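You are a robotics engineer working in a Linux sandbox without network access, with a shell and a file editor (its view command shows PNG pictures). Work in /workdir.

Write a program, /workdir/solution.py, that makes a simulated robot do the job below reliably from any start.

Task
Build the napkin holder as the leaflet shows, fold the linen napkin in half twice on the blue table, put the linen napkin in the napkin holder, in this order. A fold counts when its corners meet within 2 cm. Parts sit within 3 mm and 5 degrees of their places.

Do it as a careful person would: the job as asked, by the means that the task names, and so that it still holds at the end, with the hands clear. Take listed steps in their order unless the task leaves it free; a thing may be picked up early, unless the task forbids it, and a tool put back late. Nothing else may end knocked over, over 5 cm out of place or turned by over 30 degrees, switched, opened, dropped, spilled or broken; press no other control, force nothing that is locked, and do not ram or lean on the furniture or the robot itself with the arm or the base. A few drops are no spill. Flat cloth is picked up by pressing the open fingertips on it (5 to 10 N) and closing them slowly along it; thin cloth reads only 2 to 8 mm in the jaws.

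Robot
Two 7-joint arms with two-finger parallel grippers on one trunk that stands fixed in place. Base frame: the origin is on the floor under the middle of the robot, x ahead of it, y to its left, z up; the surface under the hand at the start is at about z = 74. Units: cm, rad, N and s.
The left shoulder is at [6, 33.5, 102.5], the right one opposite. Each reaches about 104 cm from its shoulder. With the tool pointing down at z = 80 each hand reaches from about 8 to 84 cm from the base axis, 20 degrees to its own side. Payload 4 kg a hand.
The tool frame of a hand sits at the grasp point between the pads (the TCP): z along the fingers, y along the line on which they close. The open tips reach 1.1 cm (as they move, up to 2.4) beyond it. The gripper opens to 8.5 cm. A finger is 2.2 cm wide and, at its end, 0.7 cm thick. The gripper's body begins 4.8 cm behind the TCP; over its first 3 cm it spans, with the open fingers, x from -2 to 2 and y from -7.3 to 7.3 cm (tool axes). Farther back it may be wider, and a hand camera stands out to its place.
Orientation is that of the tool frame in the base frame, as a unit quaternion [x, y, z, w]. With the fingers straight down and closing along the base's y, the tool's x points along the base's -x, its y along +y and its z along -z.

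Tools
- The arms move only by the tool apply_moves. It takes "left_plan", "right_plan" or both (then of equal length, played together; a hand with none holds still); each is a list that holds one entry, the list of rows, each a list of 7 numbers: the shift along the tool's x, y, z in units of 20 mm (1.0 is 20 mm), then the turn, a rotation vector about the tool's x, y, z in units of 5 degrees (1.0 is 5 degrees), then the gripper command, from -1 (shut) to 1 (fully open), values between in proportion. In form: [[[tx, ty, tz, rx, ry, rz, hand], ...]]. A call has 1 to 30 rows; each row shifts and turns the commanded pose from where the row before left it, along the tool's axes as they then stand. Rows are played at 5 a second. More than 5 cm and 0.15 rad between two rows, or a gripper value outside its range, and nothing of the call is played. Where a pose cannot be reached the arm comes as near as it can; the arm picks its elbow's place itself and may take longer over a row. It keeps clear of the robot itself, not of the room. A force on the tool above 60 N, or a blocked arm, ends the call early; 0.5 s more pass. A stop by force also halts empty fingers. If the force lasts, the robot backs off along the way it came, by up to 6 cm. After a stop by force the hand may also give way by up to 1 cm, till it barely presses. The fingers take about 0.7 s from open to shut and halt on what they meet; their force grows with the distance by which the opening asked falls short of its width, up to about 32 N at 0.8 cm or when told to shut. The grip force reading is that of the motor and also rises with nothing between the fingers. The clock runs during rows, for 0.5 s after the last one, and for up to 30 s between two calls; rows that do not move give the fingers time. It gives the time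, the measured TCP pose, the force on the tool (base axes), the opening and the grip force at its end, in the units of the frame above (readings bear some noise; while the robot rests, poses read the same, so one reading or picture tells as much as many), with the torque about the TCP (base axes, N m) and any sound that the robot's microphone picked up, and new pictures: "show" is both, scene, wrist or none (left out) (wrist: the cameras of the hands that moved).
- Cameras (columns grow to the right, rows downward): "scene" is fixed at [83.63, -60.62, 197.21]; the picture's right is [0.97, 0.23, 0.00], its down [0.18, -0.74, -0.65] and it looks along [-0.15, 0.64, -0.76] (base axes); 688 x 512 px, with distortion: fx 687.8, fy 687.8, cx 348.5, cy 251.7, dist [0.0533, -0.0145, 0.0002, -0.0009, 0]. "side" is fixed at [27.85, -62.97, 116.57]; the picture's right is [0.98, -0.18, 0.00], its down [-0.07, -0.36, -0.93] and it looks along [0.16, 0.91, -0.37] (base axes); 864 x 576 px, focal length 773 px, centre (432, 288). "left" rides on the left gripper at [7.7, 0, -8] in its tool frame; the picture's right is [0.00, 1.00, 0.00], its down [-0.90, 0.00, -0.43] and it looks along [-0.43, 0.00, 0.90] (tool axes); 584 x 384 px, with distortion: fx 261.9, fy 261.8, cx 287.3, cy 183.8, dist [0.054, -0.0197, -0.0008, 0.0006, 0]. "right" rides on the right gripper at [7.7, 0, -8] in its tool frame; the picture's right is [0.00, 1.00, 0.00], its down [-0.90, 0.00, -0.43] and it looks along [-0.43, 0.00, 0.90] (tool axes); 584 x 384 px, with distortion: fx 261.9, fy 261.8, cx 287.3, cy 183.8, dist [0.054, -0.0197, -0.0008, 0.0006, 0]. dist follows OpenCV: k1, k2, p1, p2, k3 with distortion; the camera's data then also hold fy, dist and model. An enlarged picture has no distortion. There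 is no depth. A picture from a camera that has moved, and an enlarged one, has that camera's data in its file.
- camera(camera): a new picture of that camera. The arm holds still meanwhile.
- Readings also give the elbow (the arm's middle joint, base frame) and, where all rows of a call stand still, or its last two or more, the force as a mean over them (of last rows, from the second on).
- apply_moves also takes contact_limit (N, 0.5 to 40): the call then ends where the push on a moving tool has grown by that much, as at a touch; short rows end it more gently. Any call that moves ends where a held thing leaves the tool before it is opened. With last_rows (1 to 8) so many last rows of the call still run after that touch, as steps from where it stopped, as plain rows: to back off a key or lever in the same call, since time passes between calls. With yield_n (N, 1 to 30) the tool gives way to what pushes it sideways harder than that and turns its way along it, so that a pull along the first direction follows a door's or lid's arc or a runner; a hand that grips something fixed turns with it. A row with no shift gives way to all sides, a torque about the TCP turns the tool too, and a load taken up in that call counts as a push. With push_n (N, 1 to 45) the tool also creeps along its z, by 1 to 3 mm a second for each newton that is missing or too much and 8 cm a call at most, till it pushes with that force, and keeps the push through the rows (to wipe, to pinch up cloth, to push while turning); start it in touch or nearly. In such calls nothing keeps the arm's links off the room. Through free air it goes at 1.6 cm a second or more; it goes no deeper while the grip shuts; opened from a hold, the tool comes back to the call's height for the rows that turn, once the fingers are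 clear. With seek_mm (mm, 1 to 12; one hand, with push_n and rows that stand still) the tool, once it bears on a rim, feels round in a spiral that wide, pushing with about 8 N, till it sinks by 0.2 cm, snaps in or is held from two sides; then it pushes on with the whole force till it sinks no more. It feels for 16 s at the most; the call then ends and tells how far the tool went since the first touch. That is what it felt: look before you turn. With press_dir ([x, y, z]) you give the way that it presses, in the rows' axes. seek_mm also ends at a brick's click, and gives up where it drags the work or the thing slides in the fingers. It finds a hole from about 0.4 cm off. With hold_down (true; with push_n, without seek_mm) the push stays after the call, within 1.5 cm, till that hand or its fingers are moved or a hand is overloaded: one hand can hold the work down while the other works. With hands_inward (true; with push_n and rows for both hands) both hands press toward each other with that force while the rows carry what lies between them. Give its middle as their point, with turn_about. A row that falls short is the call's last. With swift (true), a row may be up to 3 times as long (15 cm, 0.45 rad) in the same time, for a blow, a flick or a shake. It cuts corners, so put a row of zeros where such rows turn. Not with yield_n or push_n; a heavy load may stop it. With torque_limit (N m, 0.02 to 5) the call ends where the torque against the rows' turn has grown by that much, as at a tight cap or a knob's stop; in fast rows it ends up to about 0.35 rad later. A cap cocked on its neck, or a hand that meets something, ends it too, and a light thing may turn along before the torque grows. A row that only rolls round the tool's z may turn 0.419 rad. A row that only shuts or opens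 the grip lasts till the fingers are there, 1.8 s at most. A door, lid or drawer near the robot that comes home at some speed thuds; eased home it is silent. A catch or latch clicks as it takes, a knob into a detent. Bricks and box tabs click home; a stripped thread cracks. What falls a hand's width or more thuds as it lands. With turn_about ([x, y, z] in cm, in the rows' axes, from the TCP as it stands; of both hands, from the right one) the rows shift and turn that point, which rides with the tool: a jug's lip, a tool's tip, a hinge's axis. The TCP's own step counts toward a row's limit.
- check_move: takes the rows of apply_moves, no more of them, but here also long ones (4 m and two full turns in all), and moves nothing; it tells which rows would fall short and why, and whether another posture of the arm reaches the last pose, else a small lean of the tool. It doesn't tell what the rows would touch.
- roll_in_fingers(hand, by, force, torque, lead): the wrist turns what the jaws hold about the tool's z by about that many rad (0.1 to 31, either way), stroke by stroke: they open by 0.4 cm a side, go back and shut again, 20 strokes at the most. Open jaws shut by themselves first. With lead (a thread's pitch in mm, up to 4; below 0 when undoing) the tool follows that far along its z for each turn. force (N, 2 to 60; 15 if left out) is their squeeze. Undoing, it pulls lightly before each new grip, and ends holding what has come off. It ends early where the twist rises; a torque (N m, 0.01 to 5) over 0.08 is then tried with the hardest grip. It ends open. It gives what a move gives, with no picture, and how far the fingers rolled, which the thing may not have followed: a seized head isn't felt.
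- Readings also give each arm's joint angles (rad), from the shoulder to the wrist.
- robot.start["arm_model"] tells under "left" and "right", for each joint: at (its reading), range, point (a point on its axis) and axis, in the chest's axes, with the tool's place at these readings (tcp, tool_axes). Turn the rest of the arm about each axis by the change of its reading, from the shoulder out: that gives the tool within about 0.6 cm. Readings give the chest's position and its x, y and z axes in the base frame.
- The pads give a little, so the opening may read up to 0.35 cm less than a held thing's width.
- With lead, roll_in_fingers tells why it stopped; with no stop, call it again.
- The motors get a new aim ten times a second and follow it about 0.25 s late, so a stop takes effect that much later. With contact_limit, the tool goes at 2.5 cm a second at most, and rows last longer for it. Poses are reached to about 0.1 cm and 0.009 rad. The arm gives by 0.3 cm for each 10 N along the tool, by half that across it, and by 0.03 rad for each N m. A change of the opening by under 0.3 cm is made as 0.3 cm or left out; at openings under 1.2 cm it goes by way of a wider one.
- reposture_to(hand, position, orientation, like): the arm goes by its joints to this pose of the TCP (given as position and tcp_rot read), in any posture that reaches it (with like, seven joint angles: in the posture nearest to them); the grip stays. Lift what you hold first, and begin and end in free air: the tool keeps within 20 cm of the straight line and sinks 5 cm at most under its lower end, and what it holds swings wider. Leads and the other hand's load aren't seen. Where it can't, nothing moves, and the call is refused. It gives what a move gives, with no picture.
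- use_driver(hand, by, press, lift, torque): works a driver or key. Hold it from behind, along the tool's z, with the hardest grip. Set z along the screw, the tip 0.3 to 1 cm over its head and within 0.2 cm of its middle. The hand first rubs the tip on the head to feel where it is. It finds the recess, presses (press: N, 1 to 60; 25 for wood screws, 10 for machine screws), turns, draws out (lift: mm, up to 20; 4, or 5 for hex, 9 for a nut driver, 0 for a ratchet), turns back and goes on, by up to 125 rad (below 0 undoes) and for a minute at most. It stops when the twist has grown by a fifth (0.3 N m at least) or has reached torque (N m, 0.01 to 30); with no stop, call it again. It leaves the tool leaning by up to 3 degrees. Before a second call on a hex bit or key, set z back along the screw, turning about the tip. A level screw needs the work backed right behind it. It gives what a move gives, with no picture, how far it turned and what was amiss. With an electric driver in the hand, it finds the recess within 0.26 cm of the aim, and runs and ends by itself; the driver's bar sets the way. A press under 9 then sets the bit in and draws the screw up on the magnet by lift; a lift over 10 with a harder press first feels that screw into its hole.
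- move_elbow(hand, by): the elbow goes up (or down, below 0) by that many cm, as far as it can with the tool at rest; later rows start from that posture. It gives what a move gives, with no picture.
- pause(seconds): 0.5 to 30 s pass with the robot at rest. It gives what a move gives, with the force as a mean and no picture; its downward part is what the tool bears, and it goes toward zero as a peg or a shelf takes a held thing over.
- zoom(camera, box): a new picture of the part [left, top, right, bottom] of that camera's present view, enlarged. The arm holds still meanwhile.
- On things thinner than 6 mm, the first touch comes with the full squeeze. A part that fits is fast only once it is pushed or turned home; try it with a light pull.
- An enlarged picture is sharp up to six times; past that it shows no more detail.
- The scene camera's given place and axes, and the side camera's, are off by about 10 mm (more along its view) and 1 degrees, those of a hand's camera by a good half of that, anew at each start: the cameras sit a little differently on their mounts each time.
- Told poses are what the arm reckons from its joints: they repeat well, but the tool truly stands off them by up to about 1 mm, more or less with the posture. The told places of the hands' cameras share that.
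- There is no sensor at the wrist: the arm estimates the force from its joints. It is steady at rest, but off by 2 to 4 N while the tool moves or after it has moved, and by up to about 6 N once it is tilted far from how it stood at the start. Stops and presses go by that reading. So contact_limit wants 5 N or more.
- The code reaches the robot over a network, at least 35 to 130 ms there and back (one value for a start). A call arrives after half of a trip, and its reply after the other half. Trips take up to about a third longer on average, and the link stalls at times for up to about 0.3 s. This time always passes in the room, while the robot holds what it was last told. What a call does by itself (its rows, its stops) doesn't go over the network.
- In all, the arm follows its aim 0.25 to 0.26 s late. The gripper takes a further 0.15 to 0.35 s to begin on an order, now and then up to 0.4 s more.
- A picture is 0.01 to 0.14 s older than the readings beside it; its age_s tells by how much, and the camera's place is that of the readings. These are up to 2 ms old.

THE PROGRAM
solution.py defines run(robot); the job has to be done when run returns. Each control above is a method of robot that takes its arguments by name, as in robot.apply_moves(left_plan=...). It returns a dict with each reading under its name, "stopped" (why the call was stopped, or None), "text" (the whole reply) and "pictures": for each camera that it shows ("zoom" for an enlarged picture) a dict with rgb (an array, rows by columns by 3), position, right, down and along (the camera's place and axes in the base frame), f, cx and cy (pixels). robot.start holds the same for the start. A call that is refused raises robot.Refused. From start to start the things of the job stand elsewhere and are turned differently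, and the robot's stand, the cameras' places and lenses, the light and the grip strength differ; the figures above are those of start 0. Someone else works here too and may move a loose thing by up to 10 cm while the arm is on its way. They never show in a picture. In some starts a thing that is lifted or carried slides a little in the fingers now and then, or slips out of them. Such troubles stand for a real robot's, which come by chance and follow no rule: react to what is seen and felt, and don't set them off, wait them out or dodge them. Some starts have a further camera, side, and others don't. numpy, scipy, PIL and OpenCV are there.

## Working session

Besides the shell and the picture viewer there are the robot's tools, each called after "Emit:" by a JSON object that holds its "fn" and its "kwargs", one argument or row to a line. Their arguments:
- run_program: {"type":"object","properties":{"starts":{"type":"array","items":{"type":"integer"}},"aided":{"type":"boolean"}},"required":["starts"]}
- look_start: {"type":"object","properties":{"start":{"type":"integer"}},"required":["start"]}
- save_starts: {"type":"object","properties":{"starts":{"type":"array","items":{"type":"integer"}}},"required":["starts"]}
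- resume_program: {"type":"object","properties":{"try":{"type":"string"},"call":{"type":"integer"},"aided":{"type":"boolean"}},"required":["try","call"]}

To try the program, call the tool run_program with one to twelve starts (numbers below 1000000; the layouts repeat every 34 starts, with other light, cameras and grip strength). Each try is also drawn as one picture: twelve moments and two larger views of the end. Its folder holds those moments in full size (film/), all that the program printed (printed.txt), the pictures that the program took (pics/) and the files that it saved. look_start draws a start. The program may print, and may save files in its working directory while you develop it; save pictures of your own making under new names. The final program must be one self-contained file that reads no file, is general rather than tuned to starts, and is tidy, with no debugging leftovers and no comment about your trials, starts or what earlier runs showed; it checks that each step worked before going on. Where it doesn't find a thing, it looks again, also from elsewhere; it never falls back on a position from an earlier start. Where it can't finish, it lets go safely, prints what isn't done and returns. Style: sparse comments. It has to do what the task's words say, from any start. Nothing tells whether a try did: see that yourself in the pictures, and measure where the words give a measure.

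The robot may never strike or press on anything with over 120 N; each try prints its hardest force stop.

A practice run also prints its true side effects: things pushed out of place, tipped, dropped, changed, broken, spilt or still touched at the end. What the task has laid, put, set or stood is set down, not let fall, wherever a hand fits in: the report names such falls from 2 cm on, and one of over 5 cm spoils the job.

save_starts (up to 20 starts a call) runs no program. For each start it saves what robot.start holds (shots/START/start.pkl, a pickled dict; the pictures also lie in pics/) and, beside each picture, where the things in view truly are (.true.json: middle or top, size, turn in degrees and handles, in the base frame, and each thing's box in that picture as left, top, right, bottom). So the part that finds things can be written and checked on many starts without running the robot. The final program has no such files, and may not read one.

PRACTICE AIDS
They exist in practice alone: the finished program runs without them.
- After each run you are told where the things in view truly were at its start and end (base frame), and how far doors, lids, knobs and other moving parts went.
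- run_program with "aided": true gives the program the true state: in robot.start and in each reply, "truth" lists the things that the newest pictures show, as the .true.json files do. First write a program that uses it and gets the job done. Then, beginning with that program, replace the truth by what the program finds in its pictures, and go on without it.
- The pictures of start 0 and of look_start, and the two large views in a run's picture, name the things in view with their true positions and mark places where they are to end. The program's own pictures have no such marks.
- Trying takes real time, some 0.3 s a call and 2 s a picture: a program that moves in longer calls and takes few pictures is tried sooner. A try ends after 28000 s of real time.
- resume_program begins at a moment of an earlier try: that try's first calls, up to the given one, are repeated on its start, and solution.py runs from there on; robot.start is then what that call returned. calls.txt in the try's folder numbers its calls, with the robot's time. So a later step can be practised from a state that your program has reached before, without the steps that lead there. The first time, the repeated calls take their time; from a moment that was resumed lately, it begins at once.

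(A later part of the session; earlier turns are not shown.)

Emit:
{"fn": "run_program", "kwargs": {
  "starts": [102,105,107,110,112,114,116,118,121,125,129,133],
  "aided": true
}}

```text
start 102: the program ran to its end; ended at 1440 s after 781 calls; force stops 0; side effects: none; picture: runs/060_start102/film.png
truly, at the start (base frame, cm): napkin holder middle [56.6, 6.3, 74.9], turned -6.0 degrees; corner post middle [38.2, 51.1, 76.4], turned 84.0 degrees; corner post middle [47.1, 35.6, 76.4], turned -125.0 degrees; corner post middle [53.5, 60.1, 76.4], turned 125.0 degrees; corner post middle [42.2, 47.6, 76.4], turned -111.0 degrees; side slat middle [56.8, 28.4, 75.8], turned -163.0 degrees; side slat middle [47.7, 41.4, 75.8], turned 179.0 degrees; side slat middle [65.4, 47.5, 75.8], turned -89.0 degrees; linen napkin middle [57.0, 71.2, 76.2], its own corners [[57.9, 68.5, 74.6], [64.5, 63.5, 74.9], [65.4, 71.6, 77.6], [42.3, 77.5, 74.2]], 24% lying open; blue table top [68.5, 49.0, 74.0], turned -180.0 degrees; napkin holder top [56.6, 6.3, 75.8], turned -6.0 degrees
truly, at the end (base frame, cm): napkin holder middle [57.3, 8.9, 74.9], turned -6.0 degrees; corner post middle [38.2, 51.1, 76.4], turned 84.0 degrees; corner post middle [44.0, -2.0, 77.0], turned -96.0 degrees; corner post middle [70.6, 19.8, 77.0], turned 174.0 degrees; corner post middle [42.2, 47.6, 76.4], turned -111.0 degrees; side slat middle [69.4, 7.7, 76.7], turned -96.0 degrees; side slat middle [58.4, 21.1, 76.7], turned 174.0 degrees; side slat middle [45.1, 10.1, 76.7], turned -96.0 degrees; linen napkin middle [63.5, 88.5, 76.6], its own corners [[63.1, 99.9, 74.2], [65.8, 84.7, 74.1], [67.6, 91.2, 74.1], [62.1, 88.8, 74.0]], 12% lying open; blue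 table top [68.5, 49.0, 74.0], turned -180.0 degrees; napkin holder top [57.3, 8.9, 75.8], turned -6.0 degrees
truly, parts that move: radio volume knob turns from 0 (shut) to 270 (open) degrees: 0 at the start, 0 to 0 on the way, 0 at the end
Moving the napkin aside: a pinch came up empty
Stopped, because the holder is not complete. Not done: building the holder, folding the napkin and putting it in.

start 105: the program ran to its end; ended at 713 s after 366 calls; force stops 0; side effects: none; picture: runs/060_start105/film.png
truly, at the start (base frame, cm): napkin holder middle [55.9, 12.4, 74.9], turned -78.0 degrees; corner post middle [65.3, 41.4, 76.4], turned -143.0 degrees; corner post middle [40.8, 61.2, 76.4], turned -53.0 degrees; corner post middle [59.9, 45.1, 76.4], turned -68.0 degrees; corner post middle [59.7, 34.3, 76.4], turned 40.0 degrees; side slat middle [48.3, 47.6, 75.8], turned -93.0 degrees; side slat middle [44.8, 43.6, 75.8], turned -91.0 degrees; side slat middle [53.5, 43.0, 75.8], turned -80.0 degrees; linen napkin middle [52.5, 81.9, 76.2], its own corners [[54.8, 78.7, 74.2], [61.4, 77.3, 74.4], [58.7, 82.7, 79.0], [38.1, 86.2, 74.3]], 23% lying open; blue table top [68.5, 49.0, 74.0], turned 180.0 degrees; napkin holder top [55.9, 12.4, 75.8], turned -78.0 degrees
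truly, at the end (base frame, cm): napkin holder middle [56.5, 6.4, 74.9], turned -89.0 degrees; corner post middle [68.4, 18.9, 77.0], turned -179.0 degrees; corner post middle [44.1, 18.4, 77.0], turned -89.0 degrees; corner post middle [44.6, -6.0, 77.0], turned -89.0 degrees; corner post middle [69.0, -5.5, 77.0], turned 1.0 degrees; side slat middle [56.8, -5.7, 76.7], turned -179.0 degrees; side slat middle [56.2, 18.6, 76.7], turned -179.0 degrees; side slat middle [68.7, 6.8, 76.7], turned -89.0 degrees; linen napkin middle [56.1, 7.6, 76.1], its own corners [[47.4, 15.5, 76.9], [47.3, 15.8, 75.9], [47.6, 15.6, 75.9], [47.8, 15.7, 75.9]], 25% lying open; blue table top [68.5, 49.0, 74.0], turned 180.0 degrees; napkin holder top [56.5, 6.4, 75.8], turned -89.0 degrees
The holder is built, and the napkin lies in it, folded twice.

start 107: the program ran to its end; ended at 553 s after 284 calls; force stops 0; side effects: none; picture: runs/060_start107/film.png
truly, at the start (base frame, cm): napkin holder middle [55.4, 14.0, 74.9], turned -18.0 degrees; corner post middle [58.3, 52.7, 76.4], turned 132.0 degrees; corner post middle [57.2, 47.6, 76.4], turned 89.0 degrees; corner post middle [44.8, 64.2, 76.4], turned -20.0 degrees; corner post middle [38.3, 42.2, 76.4], turned 90.0 degrees; side slat middle [49.8, 45.6, 75.8], turned -101.0 degrees; side slat middle [43.1, 46.0, 75.8], turned 90.0 degrees; side slat middle [66.0, 54.3, 75.8], turned 86.0 degrees; linen napkin middle [57.4, 77.9, 76.3], its own corners [[59.1, 74.7, 74.2], [64.5, 70.0, 74.7], [64.4, 76.1, 79.0], [48.9, 86.5, 74.3]], 19% lying open; blue table top [68.5, 49.0, 74.0], turned 180.0 degrees; napkin holder top [55.4, 14.0, 75.8], turned -18.0 degrees
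truly, at the end (base frame, cm): napkin holder middle [54.6, 6.6, 74.9], turned 0.0 degrees; corner post middle [66.8, 18.8, 77.0], turned 90.0 degrees; corner post middle [66.8, -5.6, 77.0], turned 90.0 degrees; corner post middle [42.3, -5.5, 77.0], turned 0.0 degrees; corner post middle [42.4, 18.9, 77.0], turned 90.0 degrees; side slat middle [66.8, 6.6, 76.7], turned -90.0 degrees; side slat middle [54.6, 18.8, 76.7], turned 180.0 degrees; side slat middle [42.4, 6.7, 76.7], turned 90.0 degrees; linen napkin middle [54.7, 6.8, 76.2], its own corners [[46.2, 16.5, 76.1], [48.9, 14.7, 75.9], [48.3, 15.2, 75.9], [46.1, 16.3, 75.9]], 26% lying open; blue table top [68.5, 49.0, 74.0], turned 180.0 degrees; napkin holder top [54.6, 6.6, 75.8], turned 0.0 degrees; leaflet middle [85.5, 43.1, 87.3], turned -93.0 degrees
The holder is built, and the napkin lies in it, folded twice.

start 110: the program ran to its end; ended at 1043 s after 497 calls; force stops 0; side effects: none; picture: runs/060_start110/film.png
truly, at the start (base frame, cm): napkin holder middle [45.4, 16.2, 74.9], turned -85.0 degrees; corner post middle [46.0, 58.2, 76.4], turned -2.0 degrees; corner post middle [39.3, 68.2, 76.4], turned -81.0 degrees; corner post middle [66.4, 44.1, 76.4], turned 26.0 degrees; corner post middle [50.2, 41.3, 76.4], turned 151.0 degrees; side slat middle [38.1, 52.2, 75.8], turned -81.0 degrees; side slat middle [56.2, 46.8, 75.8], turned -81.0 degrees; side slat middle [61.6, 48.2, 75.8], turned -94.0 degrees; linen napkin middle [46.9, 74.8, 76.0], its own corners [[49.3, 72.6, 74.3], [56.0, 71.7, 74.9], [52.5, 61.8, 74.1], [31.3, 79.6, 74.2]], 31% lying open; blue table top [63.5, 49.0, 74.0], turned 180.0 degrees; napkin holder top [45.4, 16.2, 75.8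], turned -85.0 degrees
truly, at the end (base frame, cm): napkin holder middle [45.6, 6.8, 74.9], turned -89.0 degrees; corner post middle [33.5, -5.5, 77.0], turned 1.0 degrees; corner post middle [57.6, 19.2, 77.0], turned -89.0 degrees; corner post middle [33.3, 18.9, 77.0], turned 1.0 degrees; corner post middle [58.0, -5.2, 77.0], turned -179.0 degrees; side slat middle [57.8, 7.0, 76.7], turned -89.0 degrees; side slat middle [45.5, 19.0, 76.7], turned 1.0 degrees; side slat middle [45.8, -5.3, 76.7], turned -179.0 degrees; linen napkin middle [43.7, 8.5, 76.2], its own corners [[35.2, 18.2, 78.6], [37.1, 18.3, 78.1], [36.0, 14.9, 75.9], [37.0, 14.8, 75.8]], 29% lying open; blue table top [63.5, 49.0, 74.0], turned 180.0 degrees; napkin holder top [45.6, 6.8, 75.8], turned -89.0 degrees
Starting over: the napkin was not carried as planned
Starting over: the second fold is not even
Starting over: the napkin was not carried as planned
Starting over: the napkin does not lie folded in the holder
Stopped, because the napkin did not come to lie evenly folded in the holder. Not done: folding the napkin and putting it in.

start 112: the program ran to its end; ended at 700 s after 365 calls; force stops 0; side effects: none; picture: runs/060_start112/film.png
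truly, at the start (base frame, cm): napkin holder middle [49.3, 13.2, 74.9], turned 89.0 degrees; corner post middle [46.1, 67.0, 76.4], turned -97.0 degrees; corner post middle [34.1, 41.8, 76.4], turned 1.0 degrees; corner post middle [35.6, 50.3, 76.4], turned -3.0 degrees; corner post middle [37.5, 33.6, 76.4], turned -18.0 degrees; side slat middle [50.9, 51.6, 75.8], turned -86.0 degrees; side slat middle [57.3, 47.9, 75.8], turned -87.0 degrees; side slat middle [46.2, 47.9, 75.8], turned -85.0 degrees; linen napkin middle [46.4, 79.3, 76.3], its own corners [[46.8, 76.6, 74.1], [53.4, 72.3, 74.4], [54.9, 74.7, 78.4], [37.2, 91.4, 74.3]], 20% lying open; blue table top [63.5, 49.0, 74.0], turned 180.0 degrees; napkin holder top [49.3, 13.2, 75.8], turned 89.0 degrees; leaflet middle [79.0, 36.1, 87.3], turned -88.0 degrees
truly, at the end (base frame, cm): napkin holder middle [49.1, 6.1, 74.9], turned 90.0 degrees; corner post middle [36.8, -6.0, 77.0], turned -90.0 degrees; corner post middle [61.3, -6.2, 77.0], turned 0.0 degrees; corner post middle [61.4, 18.2, 77.0], turned 0.0 degrees; corner post middle [37.0, 18.4, 77.0], turned 0.0 degrees; side slat middle [49.0, -6.1, 76.7], turned 0.0 degrees; side slat middle [36.9, 6.2, 76.7], turned -90.0 degrees; side slat middle [49.2, 18.3, 76.7], turned 0.0 degrees; linen napkin middle [48.5, 7.4, 76.0], its own corners [[39.1, 16.7, 76.0], [41.3, 15.7, 76.0], [41.7, 16.2, 76.0], [39.1, 15.7, 76.1]], 28% lying open; blue table top [63.5, 49.0, 74.0], turned 180.0 degrees; napkin holder top [49.1, 6.1, 75.8], turned 90.0 degrees; leaflet middle [79.0, 36.1, 87.3], turned -88.0 degrees
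The holder is built, and the napkin lies in it, folded twice.

start 114: the program ran to its end; ended at 929 s after 465 calls; force stops 0; side effects: none; picture: runs/060_start114/film.png
truly, at the start (base frame, cm): napkin holder middle [47.6, 14.2, 74.9], turned 84.0 degrees; corner post middle [58.4, 68.9, 76.4], turned -76.0 degrees; corner post middle [65.5, 52.6, 76.4], turned -76.0 degrees; corner post middle [66.9, 57.9, 76.4], turned 175.0 degrees; corner post middle [48.9, 36.3, 76.4], turned -55.0 degrees; side slat middle [39.2, 59.3, 75.8], turned -159.0 degrees; side slat middle [55.9, 47.5, 75.8], turned 81.0 degrees; side slat middle [61.6, 54.1, 75.8], turned -87.0 degrees; linen napkin middle [53.0, 80.9, 76.1], its own corners [[54.3, 78.2, 74.4], [59.9, 73.3, 74.9], [58.1, 81.4, 78.6], [42.5, 92.1, 74.3]], 24% lying open; blue table top [63.5, 54.0, 74.0], turned 180.0 degrees; napkin holder top [47.6, 14.2, 75.8], turned 84.0 degrees
truly, at the end (base frame, cm): napkin holder middle [47.5, 12.3, 74.9], turned 87.0 degrees; corner post middle [36.0, 25.1, 77.0], turned -93.0 degrees; corner post middle [59.0, -0.6, 77.0], turned -93.0 degrees; corner post middle [60.3, 23.8, 77.0], turned 177.0 degrees; corner post middle [34.6, 0.8, 77.0], turned -3.0 degrees; side slat middle [48.1, 24.4, 76.7], turned 177.0 degrees; side slat middle [35.3, 12.9, 76.7], turned 87.0 degrees; side slat middle [46.8, 0.1, 76.7], turned 177.0 degrees; linen napkin middle [50.9, 45.4, 74.1], its own corners [[34.1, 27.9, 75.0], [63.0, 27.9, 74.6], [63.3, 63.0, 74.3], [33.5, 62.8, 74.1]], 90% lying open; blue table top [63.5, 54.0, 74.0], turned 180.0 degrees; napkin holder top [47.5, 12.3, 75.8], turned 87.0 degrees; leaflet middle [81.8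, 40.8, 87.3], turned -95.0 degrees
truly, parts that move: radio volume knob turns from 0 (shut) to 270 (open) degrees: 0 at the start, 0 to 0 on the way, 0 at the end
Stopped, because the napkin did not come to lie evenly folded in the holder. Not done: folding the napkin and putting it in.

start 116: the program ran to its end; ended at 1006 s after 501 calls; force stops 0; side effects: none; picture: runs/060_start116/film.png
truly, at the start (base frame, cm): napkin holder middle [50.4, 13.1, 74.9], turned 101.0 degrees; corner post middle [64.2, 54.6, 76.4], turned 90.0 degrees; corner post middle [55.7, 62.3, 76.4], turned -32.0 degrees; corner post middle [46.7, 65.7, 76.4], turned 75.0 degrees; corner post middle [38.9, 40.1, 76.4], turned 161.0 degrees; side slat middle [48.1, 52.4, 75.8], turned -91.0 degrees; side slat middle [52.4, 42.9, 75.8], turned -98.0 degrees; side slat middle [58.5, 48.5, 75.8], turned -95.0 degrees; linen napkin middle [53.8, 77.5, 75.9], its own corners [[55.7, 75.2, 74.1], [63.3, 72.1, 74.3], [58.8, 78.8, 78.6], [39.4, 83.2, 74.2]], 24% lying open; blue table top [63.5, 54.0, 74.0], turned 180.0 degrees; napkin holder top [50.4, 13.1, 75.8], turned 101.0 degrees
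truly, at the end (base frame, cm): napkin holder middle [51.1, 11.1, 74.9], turned 92.0 degrees; corner post middle [62.9, 23.7, 77.0], turned 92.0 degrees; corner post middle [39.3, -1.5, 77.0], turned 2.0 degrees; corner post middle [63.7, -0.7, 77.0], turned 92.0 degrees; corner post middle [59.1, 27.1, 75.0], turned 113.0 degrees; side slat middle [38.9, 10.7, 76.7], turned -88.0 degrees; side slat middle [50.7, 23.3, 76.7], turned -178.0 degrees; side slat middle [51.5, -1.1, 76.7], turned -178.0 degrees; linen napkin middle [50.7, 12.7, 76.3], its own corners [[40.5, 20.7, 76.1], [42.4, 21.3, 75.9], [42.2, 20.8, 75.9], [52.0, 10.1, 75.9]], 26% lying open; blue table top [63.5, 54.0, 74.0], turned 180.0 degrees; napkin holder top [51.1, 11.1, 75.8], turned 92.0 degrees
truly, parts that move: radio volume knob turns from 0 (shut) to 270 (open) degrees: 0 at the start, 0 to 0 on the way, 0 at the end
Starting over: the napkin was not carried as planned
Starting over: the napkin was not carried as planned
The holder is built, and the napkin lies in it, folded twice.

start 118: the program ran to its end; ended at 703 s after 345 calls; force stops 0; side effects: none; picture: runs/060_start118/film.png
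truly, at the start (base frame, cm): napkin holder middle [49.5, 8.9, 74.9], turned 158.0 degrees; corner post middle [54.8, 35.9, 76.4], turned -135.0 degrees; corner post middle [39.3, 55.0, 76.4], turned -9.0 degrees; corner post middle [59.2, 30.1, 76.4], turned 111.0 degrees; corner post middle [56.0, 42.9, 76.4], turned -124.0 degrees; side slat middle [51.5, 54.1, 75.8], turned -133.0 degrees; side slat middle [36.5, 39.3, 75.8], turned -111.0 degrees; side slat middle [61.5, 47.0, 75.8], turned -89.0 degrees; linen napkin middle [50.5, 72.8, 75.8], its own corners [[52.6, 70.7, 75.1], [58.5, 66.8, 74.6], [49.1, 65.2, 74.1], [37.3, 81.3, 74.2]], 27% lying open; blue table top [63.5, 49.0, 74.0], turned 180.0 degrees; napkin holder top [49.5, 8.9, 75.8], turned 158.0 degrees; leaflet middle [80.0, 52.1, 87.3], turned -91.0 degrees
truly, at the end (base frame, cm): napkin holder middle [47.3, 4.8, 74.9], turned 175.0 degrees; corner post middle [34.2, -6.4, 77.0], turned -95.0 degrees; corner post middle [60.5, 16.0, 77.0], turned -5.0 degrees; corner post middle [58.5, -8.4, 77.0], turned 85.0 degrees; corner post middle [36.2, 17.9, 77.0], turned -95.0 degrees; side slat middle [35.2, 5.8, 76.7], turned -95.0 degrees; side slat middle [59.5, 3.8, 76.7], turned -95.0 degrees; side slat middle [46.3, -7.4, 76.7], turned -5.0 degrees; linen napkin middle [46.0, 5.2, 76.1], its own corners [[38.5, 14.5, 76.2], [36.9, 12.8, 76.3], [37.4, 13.3, 76.3], [38.3, 14.3, 75.9]], 26% lying open; blue table top [63.5, 49.0, 74.0], turned 180.0 degrees; napkin holder top [47.3, 4.8, 75.8], turned 175.0 degrees; leaflet middle [80.0, 52.1, 87.3], turned -91.0 degrees
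The holder is built, and the napkin lies in it, folded twice.

start 121: the program ran to its end; ended at 965 s after 472 calls; force stops 0; side effects: none; picture: runs/060_start121/film.png
truly, at the start (base frame, cm): napkin holder middle [48.1, 11.2, 74.9], turned 50.0 degrees; corner post middle [44.3, 42.9, 76.4], turned -178.0 degrees; corner post middle [45.0, 38.9, 76.4], turned -88.0 degrees; corner post middle [62.6, 34.1, 76.4], turned -52.0 degrees; corner post middle [42.7, 61.8, 76.4], turned 18.0 degrees; side slat middle [49.7, 49.3, 75.8], turned -95.0 degrees; side slat middle [56.0, 46.7, 75.8], turned -92.0 degrees; side slat middle [65.2, 56.2, 75.8], turned 81.0 degrees; linen napkin middle [48.8, 78.3, 76.2], its own corners [[50.6, 74.9, 74.1], [56.7, 71.4, 74.2], [57.4, 78.8, 77.4], [34.8, 83.5, 74.1]], 21% lying open; blue table top [63.5, 49.0, 74.0], turned -180.0 degrees; napkin holder top [48.1, 11.2, 75.8], turned 50.0 degrees
truly, at the end (base frame, cm): napkin holder middle [44.5, 4.0, 74.9], turned 83.0 degrees; corner post middle [30.8, -6.6, 77.0], turned -97.0 degrees; corner post middle [34.0, 17.6, 77.0], turned -97.0 degrees; corner post middle [58.2, 14.5, 77.0], turned -7.0 degrees; corner post middle [55.0, -9.7, 77.0], turned 83.0 degrees; side slat middle [42.9, -8.1, 76.7], turned -7.0 degrees; side slat middle [46.0, 16.0, 76.7], turned -7.0 degrees; side slat middle [32.4, 5.6, 76.7], turned 83.0 degrees; linen napkin middle [55.0, 41.9, 74.5], its own corners [[60.6, 29.9, 74.1], [47.1, 26.3, 74.1], [34.4, 53.9, 74.1], [64.0, 57.9, 75.1]], 63% lying open; blue table top [63.5, 49.0, 74.0], turned -180.0 degrees; napkin holder top [44.5, 4.0, 75.8], turned 83.0 degrees; leaflet middle [82.3, 39.3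, 87.3], turned -87.0 degrees
Starting over: a call was refused: row 1 steps farther than a row can; nothing moved
Stopped, because the napkin did not come to lie evenly folded in the holder. Not done: folding the napkin and putting it in.

start 125: the program ran to its end; ended at 624 s after 305 calls; force stops 0; side effects: none; picture: runs/060_start125/film.png
truly, at the start (base frame, cm): napkin holder middle [53.8, 10.8, 74.9], turned -34.0 degrees; corner post middle [38.1, 36.0, 76.4], turned -7.0 degrees; corner post middle [61.2, 34.9, 76.4], turned 123.0 degrees; corner post middle [49.4, 40.4, 76.4], turned -125.0 degrees; corner post middle [51.2, 60.5, 76.4], turned -147.0 degrees; side slat middle [41.6, 46.9, 75.8], turned 89.0 degrees; side slat middle [65.8, 53.0, 75.8], turned -104.0 degrees; side slat middle [54.8, 46.3, 75.8], turned -85.0 degrees; linen napkin middle [57.5, 76.1, 75.9], its own corners [[58.5, 72.6, 74.2], [64.7, 69.2, 74.6], [63.8, 76.8, 78.3], [43.6, 84.8, 74.1]], 25% lying open; blue table top [68.5, 49.0, 74.0], turned 180.0 degrees; napkin holder top [53.8, 10.8, 75.8], turned -34.0 degrees
truly, at the end (base frame, cm): napkin holder middle [51.3, 4.6, 74.9], turned -6.0 degrees; corner post middle [40.6, 18.1, 77.0], turned -6.0 degrees; corner post middle [64.9, 15.3, 77.0], turned 173.0 degrees; corner post middle [37.8, -6.2, 77.0], turned -96.0 degrees; corner post middle [62.1, -9.0, 77.0], turned -96.0 degrees; side slat middle [39.2, 6.0, 76.7], turned 84.0 degrees; side slat middle [63.4, 3.1, 76.7], turned -97.0 degrees; side slat middle [52.7, 16.7, 76.7], turned -7.0 degrees; linen napkin middle [50.7, 4.5, 76.1], its own corners [[41.5, 11.4, 76.2], [44.0, 14.0, 75.9], [43.3, 13.7, 76.2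], [40.7, 11.8, 76.1]], 27% lying open; blue table top [68.5, 49.0, 74.0], turned 180.0 degrees; napkin holder top [51.3, 4.6, 75.8], turned -6.0 degrees; leaflet middle [86.7, 39.5, 87.3], turned -96.0 degrees
The holder is built, and the napkin lies in it, folded twice.

start 129: the program ran to its end; ended at 915 s after 454 calls; force stops 0; side effects: none; picture: runs/060_start129/film.png
truly, at the start (base frame, cm): napkin holder middle [43.9, 13.1, 74.9], turned -117.0 degrees; corner post middle [30.8, 56.5, 76.4], turned -78.0 degrees; corner post middle [30.5, 36.5, 76.4], turned -36.0 degrees; corner post middle [33.4, 64.0, 76.4], turned 119.0 degrees; corner post middle [39.1, 60.0, 76.4], turned -13.0 degrees; side slat middle [43.2, 53.6, 75.8], turned -86.0 degrees; side slat middle [48.9, 56.4, 75.8], turned -100.0 degrees; side slat middle [57.6, 60.2, 75.8], turned -79.0 degrees; linen napkin middle [40.7, 84.2, 75.8], its own corners [[42.9, 82.4, 74.0], [49.6, 78.5, 74.6], [47.5, 84.4, 77.3], [26.2, 91.2, 74.4]], 25% lying open; blue table top [58.5, 54.0, 74.0], turned 180.0 degrees; napkin holder top [43.9, 13.1, 75.8], turned -117.0 degrees
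truly, at the end (base frame, cm): napkin holder middle [43.9, 13.1, 74.9], turned -117.0 degrees; corner post middle [60.3, 18.5, 77.0], turned -117.0 degrees; corner post middle [27.6, 7.6, 77.0], turned -26.0 degrees; corner post middle [49.4, -3.3, 77.0], turned 154.0 degrees; corner post middle [38.5, 29.5, 77.0], turned -27.0 degrees; side slat middle [49.4, 24.0, 76.7], turned -27.0 degrees; side slat middle [54.8, 7.6, 76.7], turned -117.0 degrees; side slat middle [38.5, 2.2, 76.7], turned -26.0 degrees; linen napkin middle [48.5, 48.6, 74.7], its own corners [[55.8, 34.7, 74.1], [43.0, 36.6, 74.1], [27.5, 58.8, 74.1], [54.3, 63.4, 74.2]], 55% lying open; blue table top [58.5, 54.0, 74.0], turned 180.0 degrees; napkin holder top [43.9, 13.1, 75.8], turned -117.0 degrees; leaflet middle [77.4, 44.5, 87.3], turned -87.0 degrees
truly, parts that move: radio volume knob turns from 0 (shut) to 270 (open) degrees: 0 at the start, 0 to 0 on the way, 0 at the end; radio tuning knob turns from 0 (shut) to 270 (open) degrees: 0 at the start, 0 to 0 on the way, 0 at the end
Starting over: the napkin was not carried as planned
Starting over: the napkin was not carried as planned
Stopped, because the napkin did not come to lie evenly folded in the holder. Not done: folding the napkin and putting it in.

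start 133: the program ran to its end; ended at 907 s after 448 calls; force stops 0; side effects: none; picture: runs/060_start133/film.png
truly, at the start (base frame, cm): napkin holder middle [47.4, 19.9, 74.9], turned -88.0 degrees; corner post middle [36.0, 55.2, 76.4], turned -133.0 degrees; corner post middle [34.8, 64.1, 76.4], turned -40.0 degrees; corner post middle [55.3, 43.4, 76.4], turned 180.0 degrees; corner post middle [43.2, 47.9, 76.4], turned -112.0 degrees; side slat middle [38.0, 69.6, 75.8], turned 4.0 degrees; side slat middle [30.0, 51.3, 75.8], turned 88.0 degrees; side slat middle [53.2, 57.2, 75.8], turned 52.0 degrees; linen napkin middle [44.7, 81.0, 76.0], its own corners [[46.5, 77.1, 74.1], [53.3, 74.0, 74.9], [51.3, 84.0, 76.3], [31.0, 84.4, 74.1]], 22% lying open; blue table top [58.5, 54.0, 74.0], turned 180.0 degrees; napkin holder top [47.4, 19.9, 75.8], turned -88.0 degrees; leaflet middle [76.6, 46.5, 87.3], turned -89.0 degrees
truly, at the end (base frame, cm): napkin holder middle [47.2, 11.4, 74.9], turned -90.0 degrees; corner post middle [59.2, 23.7, 77.0], turned -90.0 degrees; corner post middle [59.5, -0.7, 77.0], turned 0.0 degrees; corner post middle [35.0, -0.9, 77.0], turned -180.0 degrees; corner post middle [34.9, 23.5, 77.0], turned -90.0 degrees; side slat middle [47.2, -0.8, 76.7], turned 0.0 degrees; side slat middle [47.1, 23.6, 76.7], turned -180.0 degrees; side slat middle [59.4, 11.5, 76.7], turned 91.0 degrees; linen napkin middle [44.5, 45.5, 74.2], its own corners [[27.8, 26.7, 74.1], [57.0, 29.2, 74.7], [56.9, 63.9, 76.5], [27.3, 62.1, 74.1]], 90% lying open; blue table top [58.5, 54.0, 74.0], turned 180.0 degrees; napkin holder top [47.2, 11.4, 75.8], turned -90.0 degrees; leaflet middle [76.6, 46.5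, 87.3], turned -89.0 degrees
truly, parts that move: radio volume knob turns from 0 (shut) to 270 (open) degrees: 0 at the start, 0 to 0 on the way, 0 at the end
Starting over: a pinch came up empty
Starting over: the napkin was not carried as planned
Starting over: the napkin's end could not be taken
Stopped, because the napkin did not come to lie evenly folded in the holder. Not done: folding the napkin and putting it in.
```

```bash
cd /workdir; python3 sumry.py 060 s | sed 's/lane [0-9.]* [0-9.]* *//g' | cut -c1-600; for d in runs/060_start*; do echo $d $(grep DONE $d/log.txt); done
```

```text
102 v44:0.24 v60:0.21 v76:0.17 v92:0.17 v117:0.17 v133:0.15 v149:0.13 v165:0.13 v181:0.14 v197:0.13 v213:0.12 v229:0.12 v245:0.12 v261:0.11 v277:0.11
105 Tr4 Tr4 Tr4 v32:0.23 S v39:0.41 v41:0.37 S v47:0.43 v49:0.79 D v51:0.86 D v53:0.92 v56:0.51 v57:0.45 v61:0.26 v63:0.16
107 Tr4 Tr4 Tr4 v31:0.19 S v37:0.45 v39:0.98 v42:0.52 v43:0.45 v47:0.25 v49:0.16
110 v36:0.31 v46:0.17 S v51:0.44 v53:0.35 S v59:0.50 v61:0.57 S !not carri/0.0/4.03 v64:0.57 D v66:0.89 v69:0.50 v70:0.43 v74:0.23 !the secon/8.51/3.19 v77:0.24 S v84:0.44 !not carri/0.0/0.19 v87:0.49 D v89:0.84 D v91:0.92 v94:0.52 v95:0.45 v99:0.26 v101:0.16 !the napki/3.15/8.47 Tl6
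112 v51:0.20 S v57:0.41 v59:0.81 D v61:0.88 v64:0.51 v65:0.44 v69:0.26 v71:0.16
114 v40:0.24 S v46:0.41 v48:0.81 S v54:0.42 v56:0.69 D v58:0.83 D v60:0.86 S v65:0.49 v67:0.69 D v69:0.67 S v77:0.46 v79:0.64 S v85:0.75 v87:0.83 D
116 v30:0.24 S v36:0.38 v38:0.33 S v44:0.56 v46:0.95 D v49:0.32 S v55:0.35 v57:0.83 S v64:0.42 !not carri/0.04/0.2 v67:0.19 S v73:0.26 v75:0.88 D !not carri/0.16/0.0 v78:0.85 D v80:0.88 v83:0.51 v84:0.44 v88:0.25 v90:0.16
118 v33:0.28 S v43:0.64 v45:0.44 S v52:0.62 v54:0.67 D v56:0.91 v59:0.51 v60:0.44 v64:0.26 v66:0.16
121 v49:0.21 S v56:0.36 v58:0.86 D v60:0.91 v63:0.51 v64:0.43 v68:0.26 v70:0.16 Tr4 !a call wa/0.38/0.32 v75:0.18 S v81:0.41 v83:0.61 S v89:0.41 v91:0.69 D v93:0.71 S v98:0.45
125 v30:0.26 S v36:0.51 v38:0.73 D v40:0.87 D v42:0.92 v45:0.50 v46:0.43 v50:0.26 v52:0.16
129 v29:0.24 S v35:0.57 v37:0.64 D v39:0.91 D v41:0.92 Tr !not carri/0.2/0.2 v46:0.26 S v53:0.42 v55:0.82 S v60:0.55 v62:0.83 D v64:0.91 Tl !not carri/0.2/0.2 Tr v69:0.39 S v76:0.24 v78:0.30 S v85:0.40
133 Tr4 Tr4 v40:0.22 S v46:0.50 v48:0.59 D !a pinch c/0.0/0.2 v51:0.59 D !not carri/0.2/0.0 v54:0.61 D v56:0.86 D v58:0.90 D v60:0.88 v63:0.51 Tl4 v64:0.46 Tl4 v65:0.46 Tl4 v66:0.46 Tl4 v67:0.46 Tl4 v68:0.46 Tl4 v69:0.46 !the napki/8.51/2.12 v72:0.46 S v78:0.35 v80:0.86 D
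runs/060_start102 DONE Fri Dec 25 22:33:59 2026
runs/060_start105 DONE Fri Dec 25 22:20:12 2026
runs/060_start107 DONE Fri Dec 25 22:11:28 2026
runs/060_start110 DONE Fri Dec 25 22:34:27 2026
runs/060_start112 DONE Fri Dec 25 22:14:49 2026
runs/060_start114 DONE Fri Dec 25 22:29:39 2026
runs/060_start116 DONE Fri Dec 25 22:37:09 2026
runs/060_start118 DONE Fri Dec 25 22:19:16 2026
runs/060_start121 DONE Fri Dec 25 22:34:15 2026
runs/060_start125 DONE Fri Dec 25 22:15:09 2026
runs/060_start129 DONE Fri Dec 25 22:31:57 2026
runs/060_start133 DONE Fri Dec 25 22:22:42 2026
```

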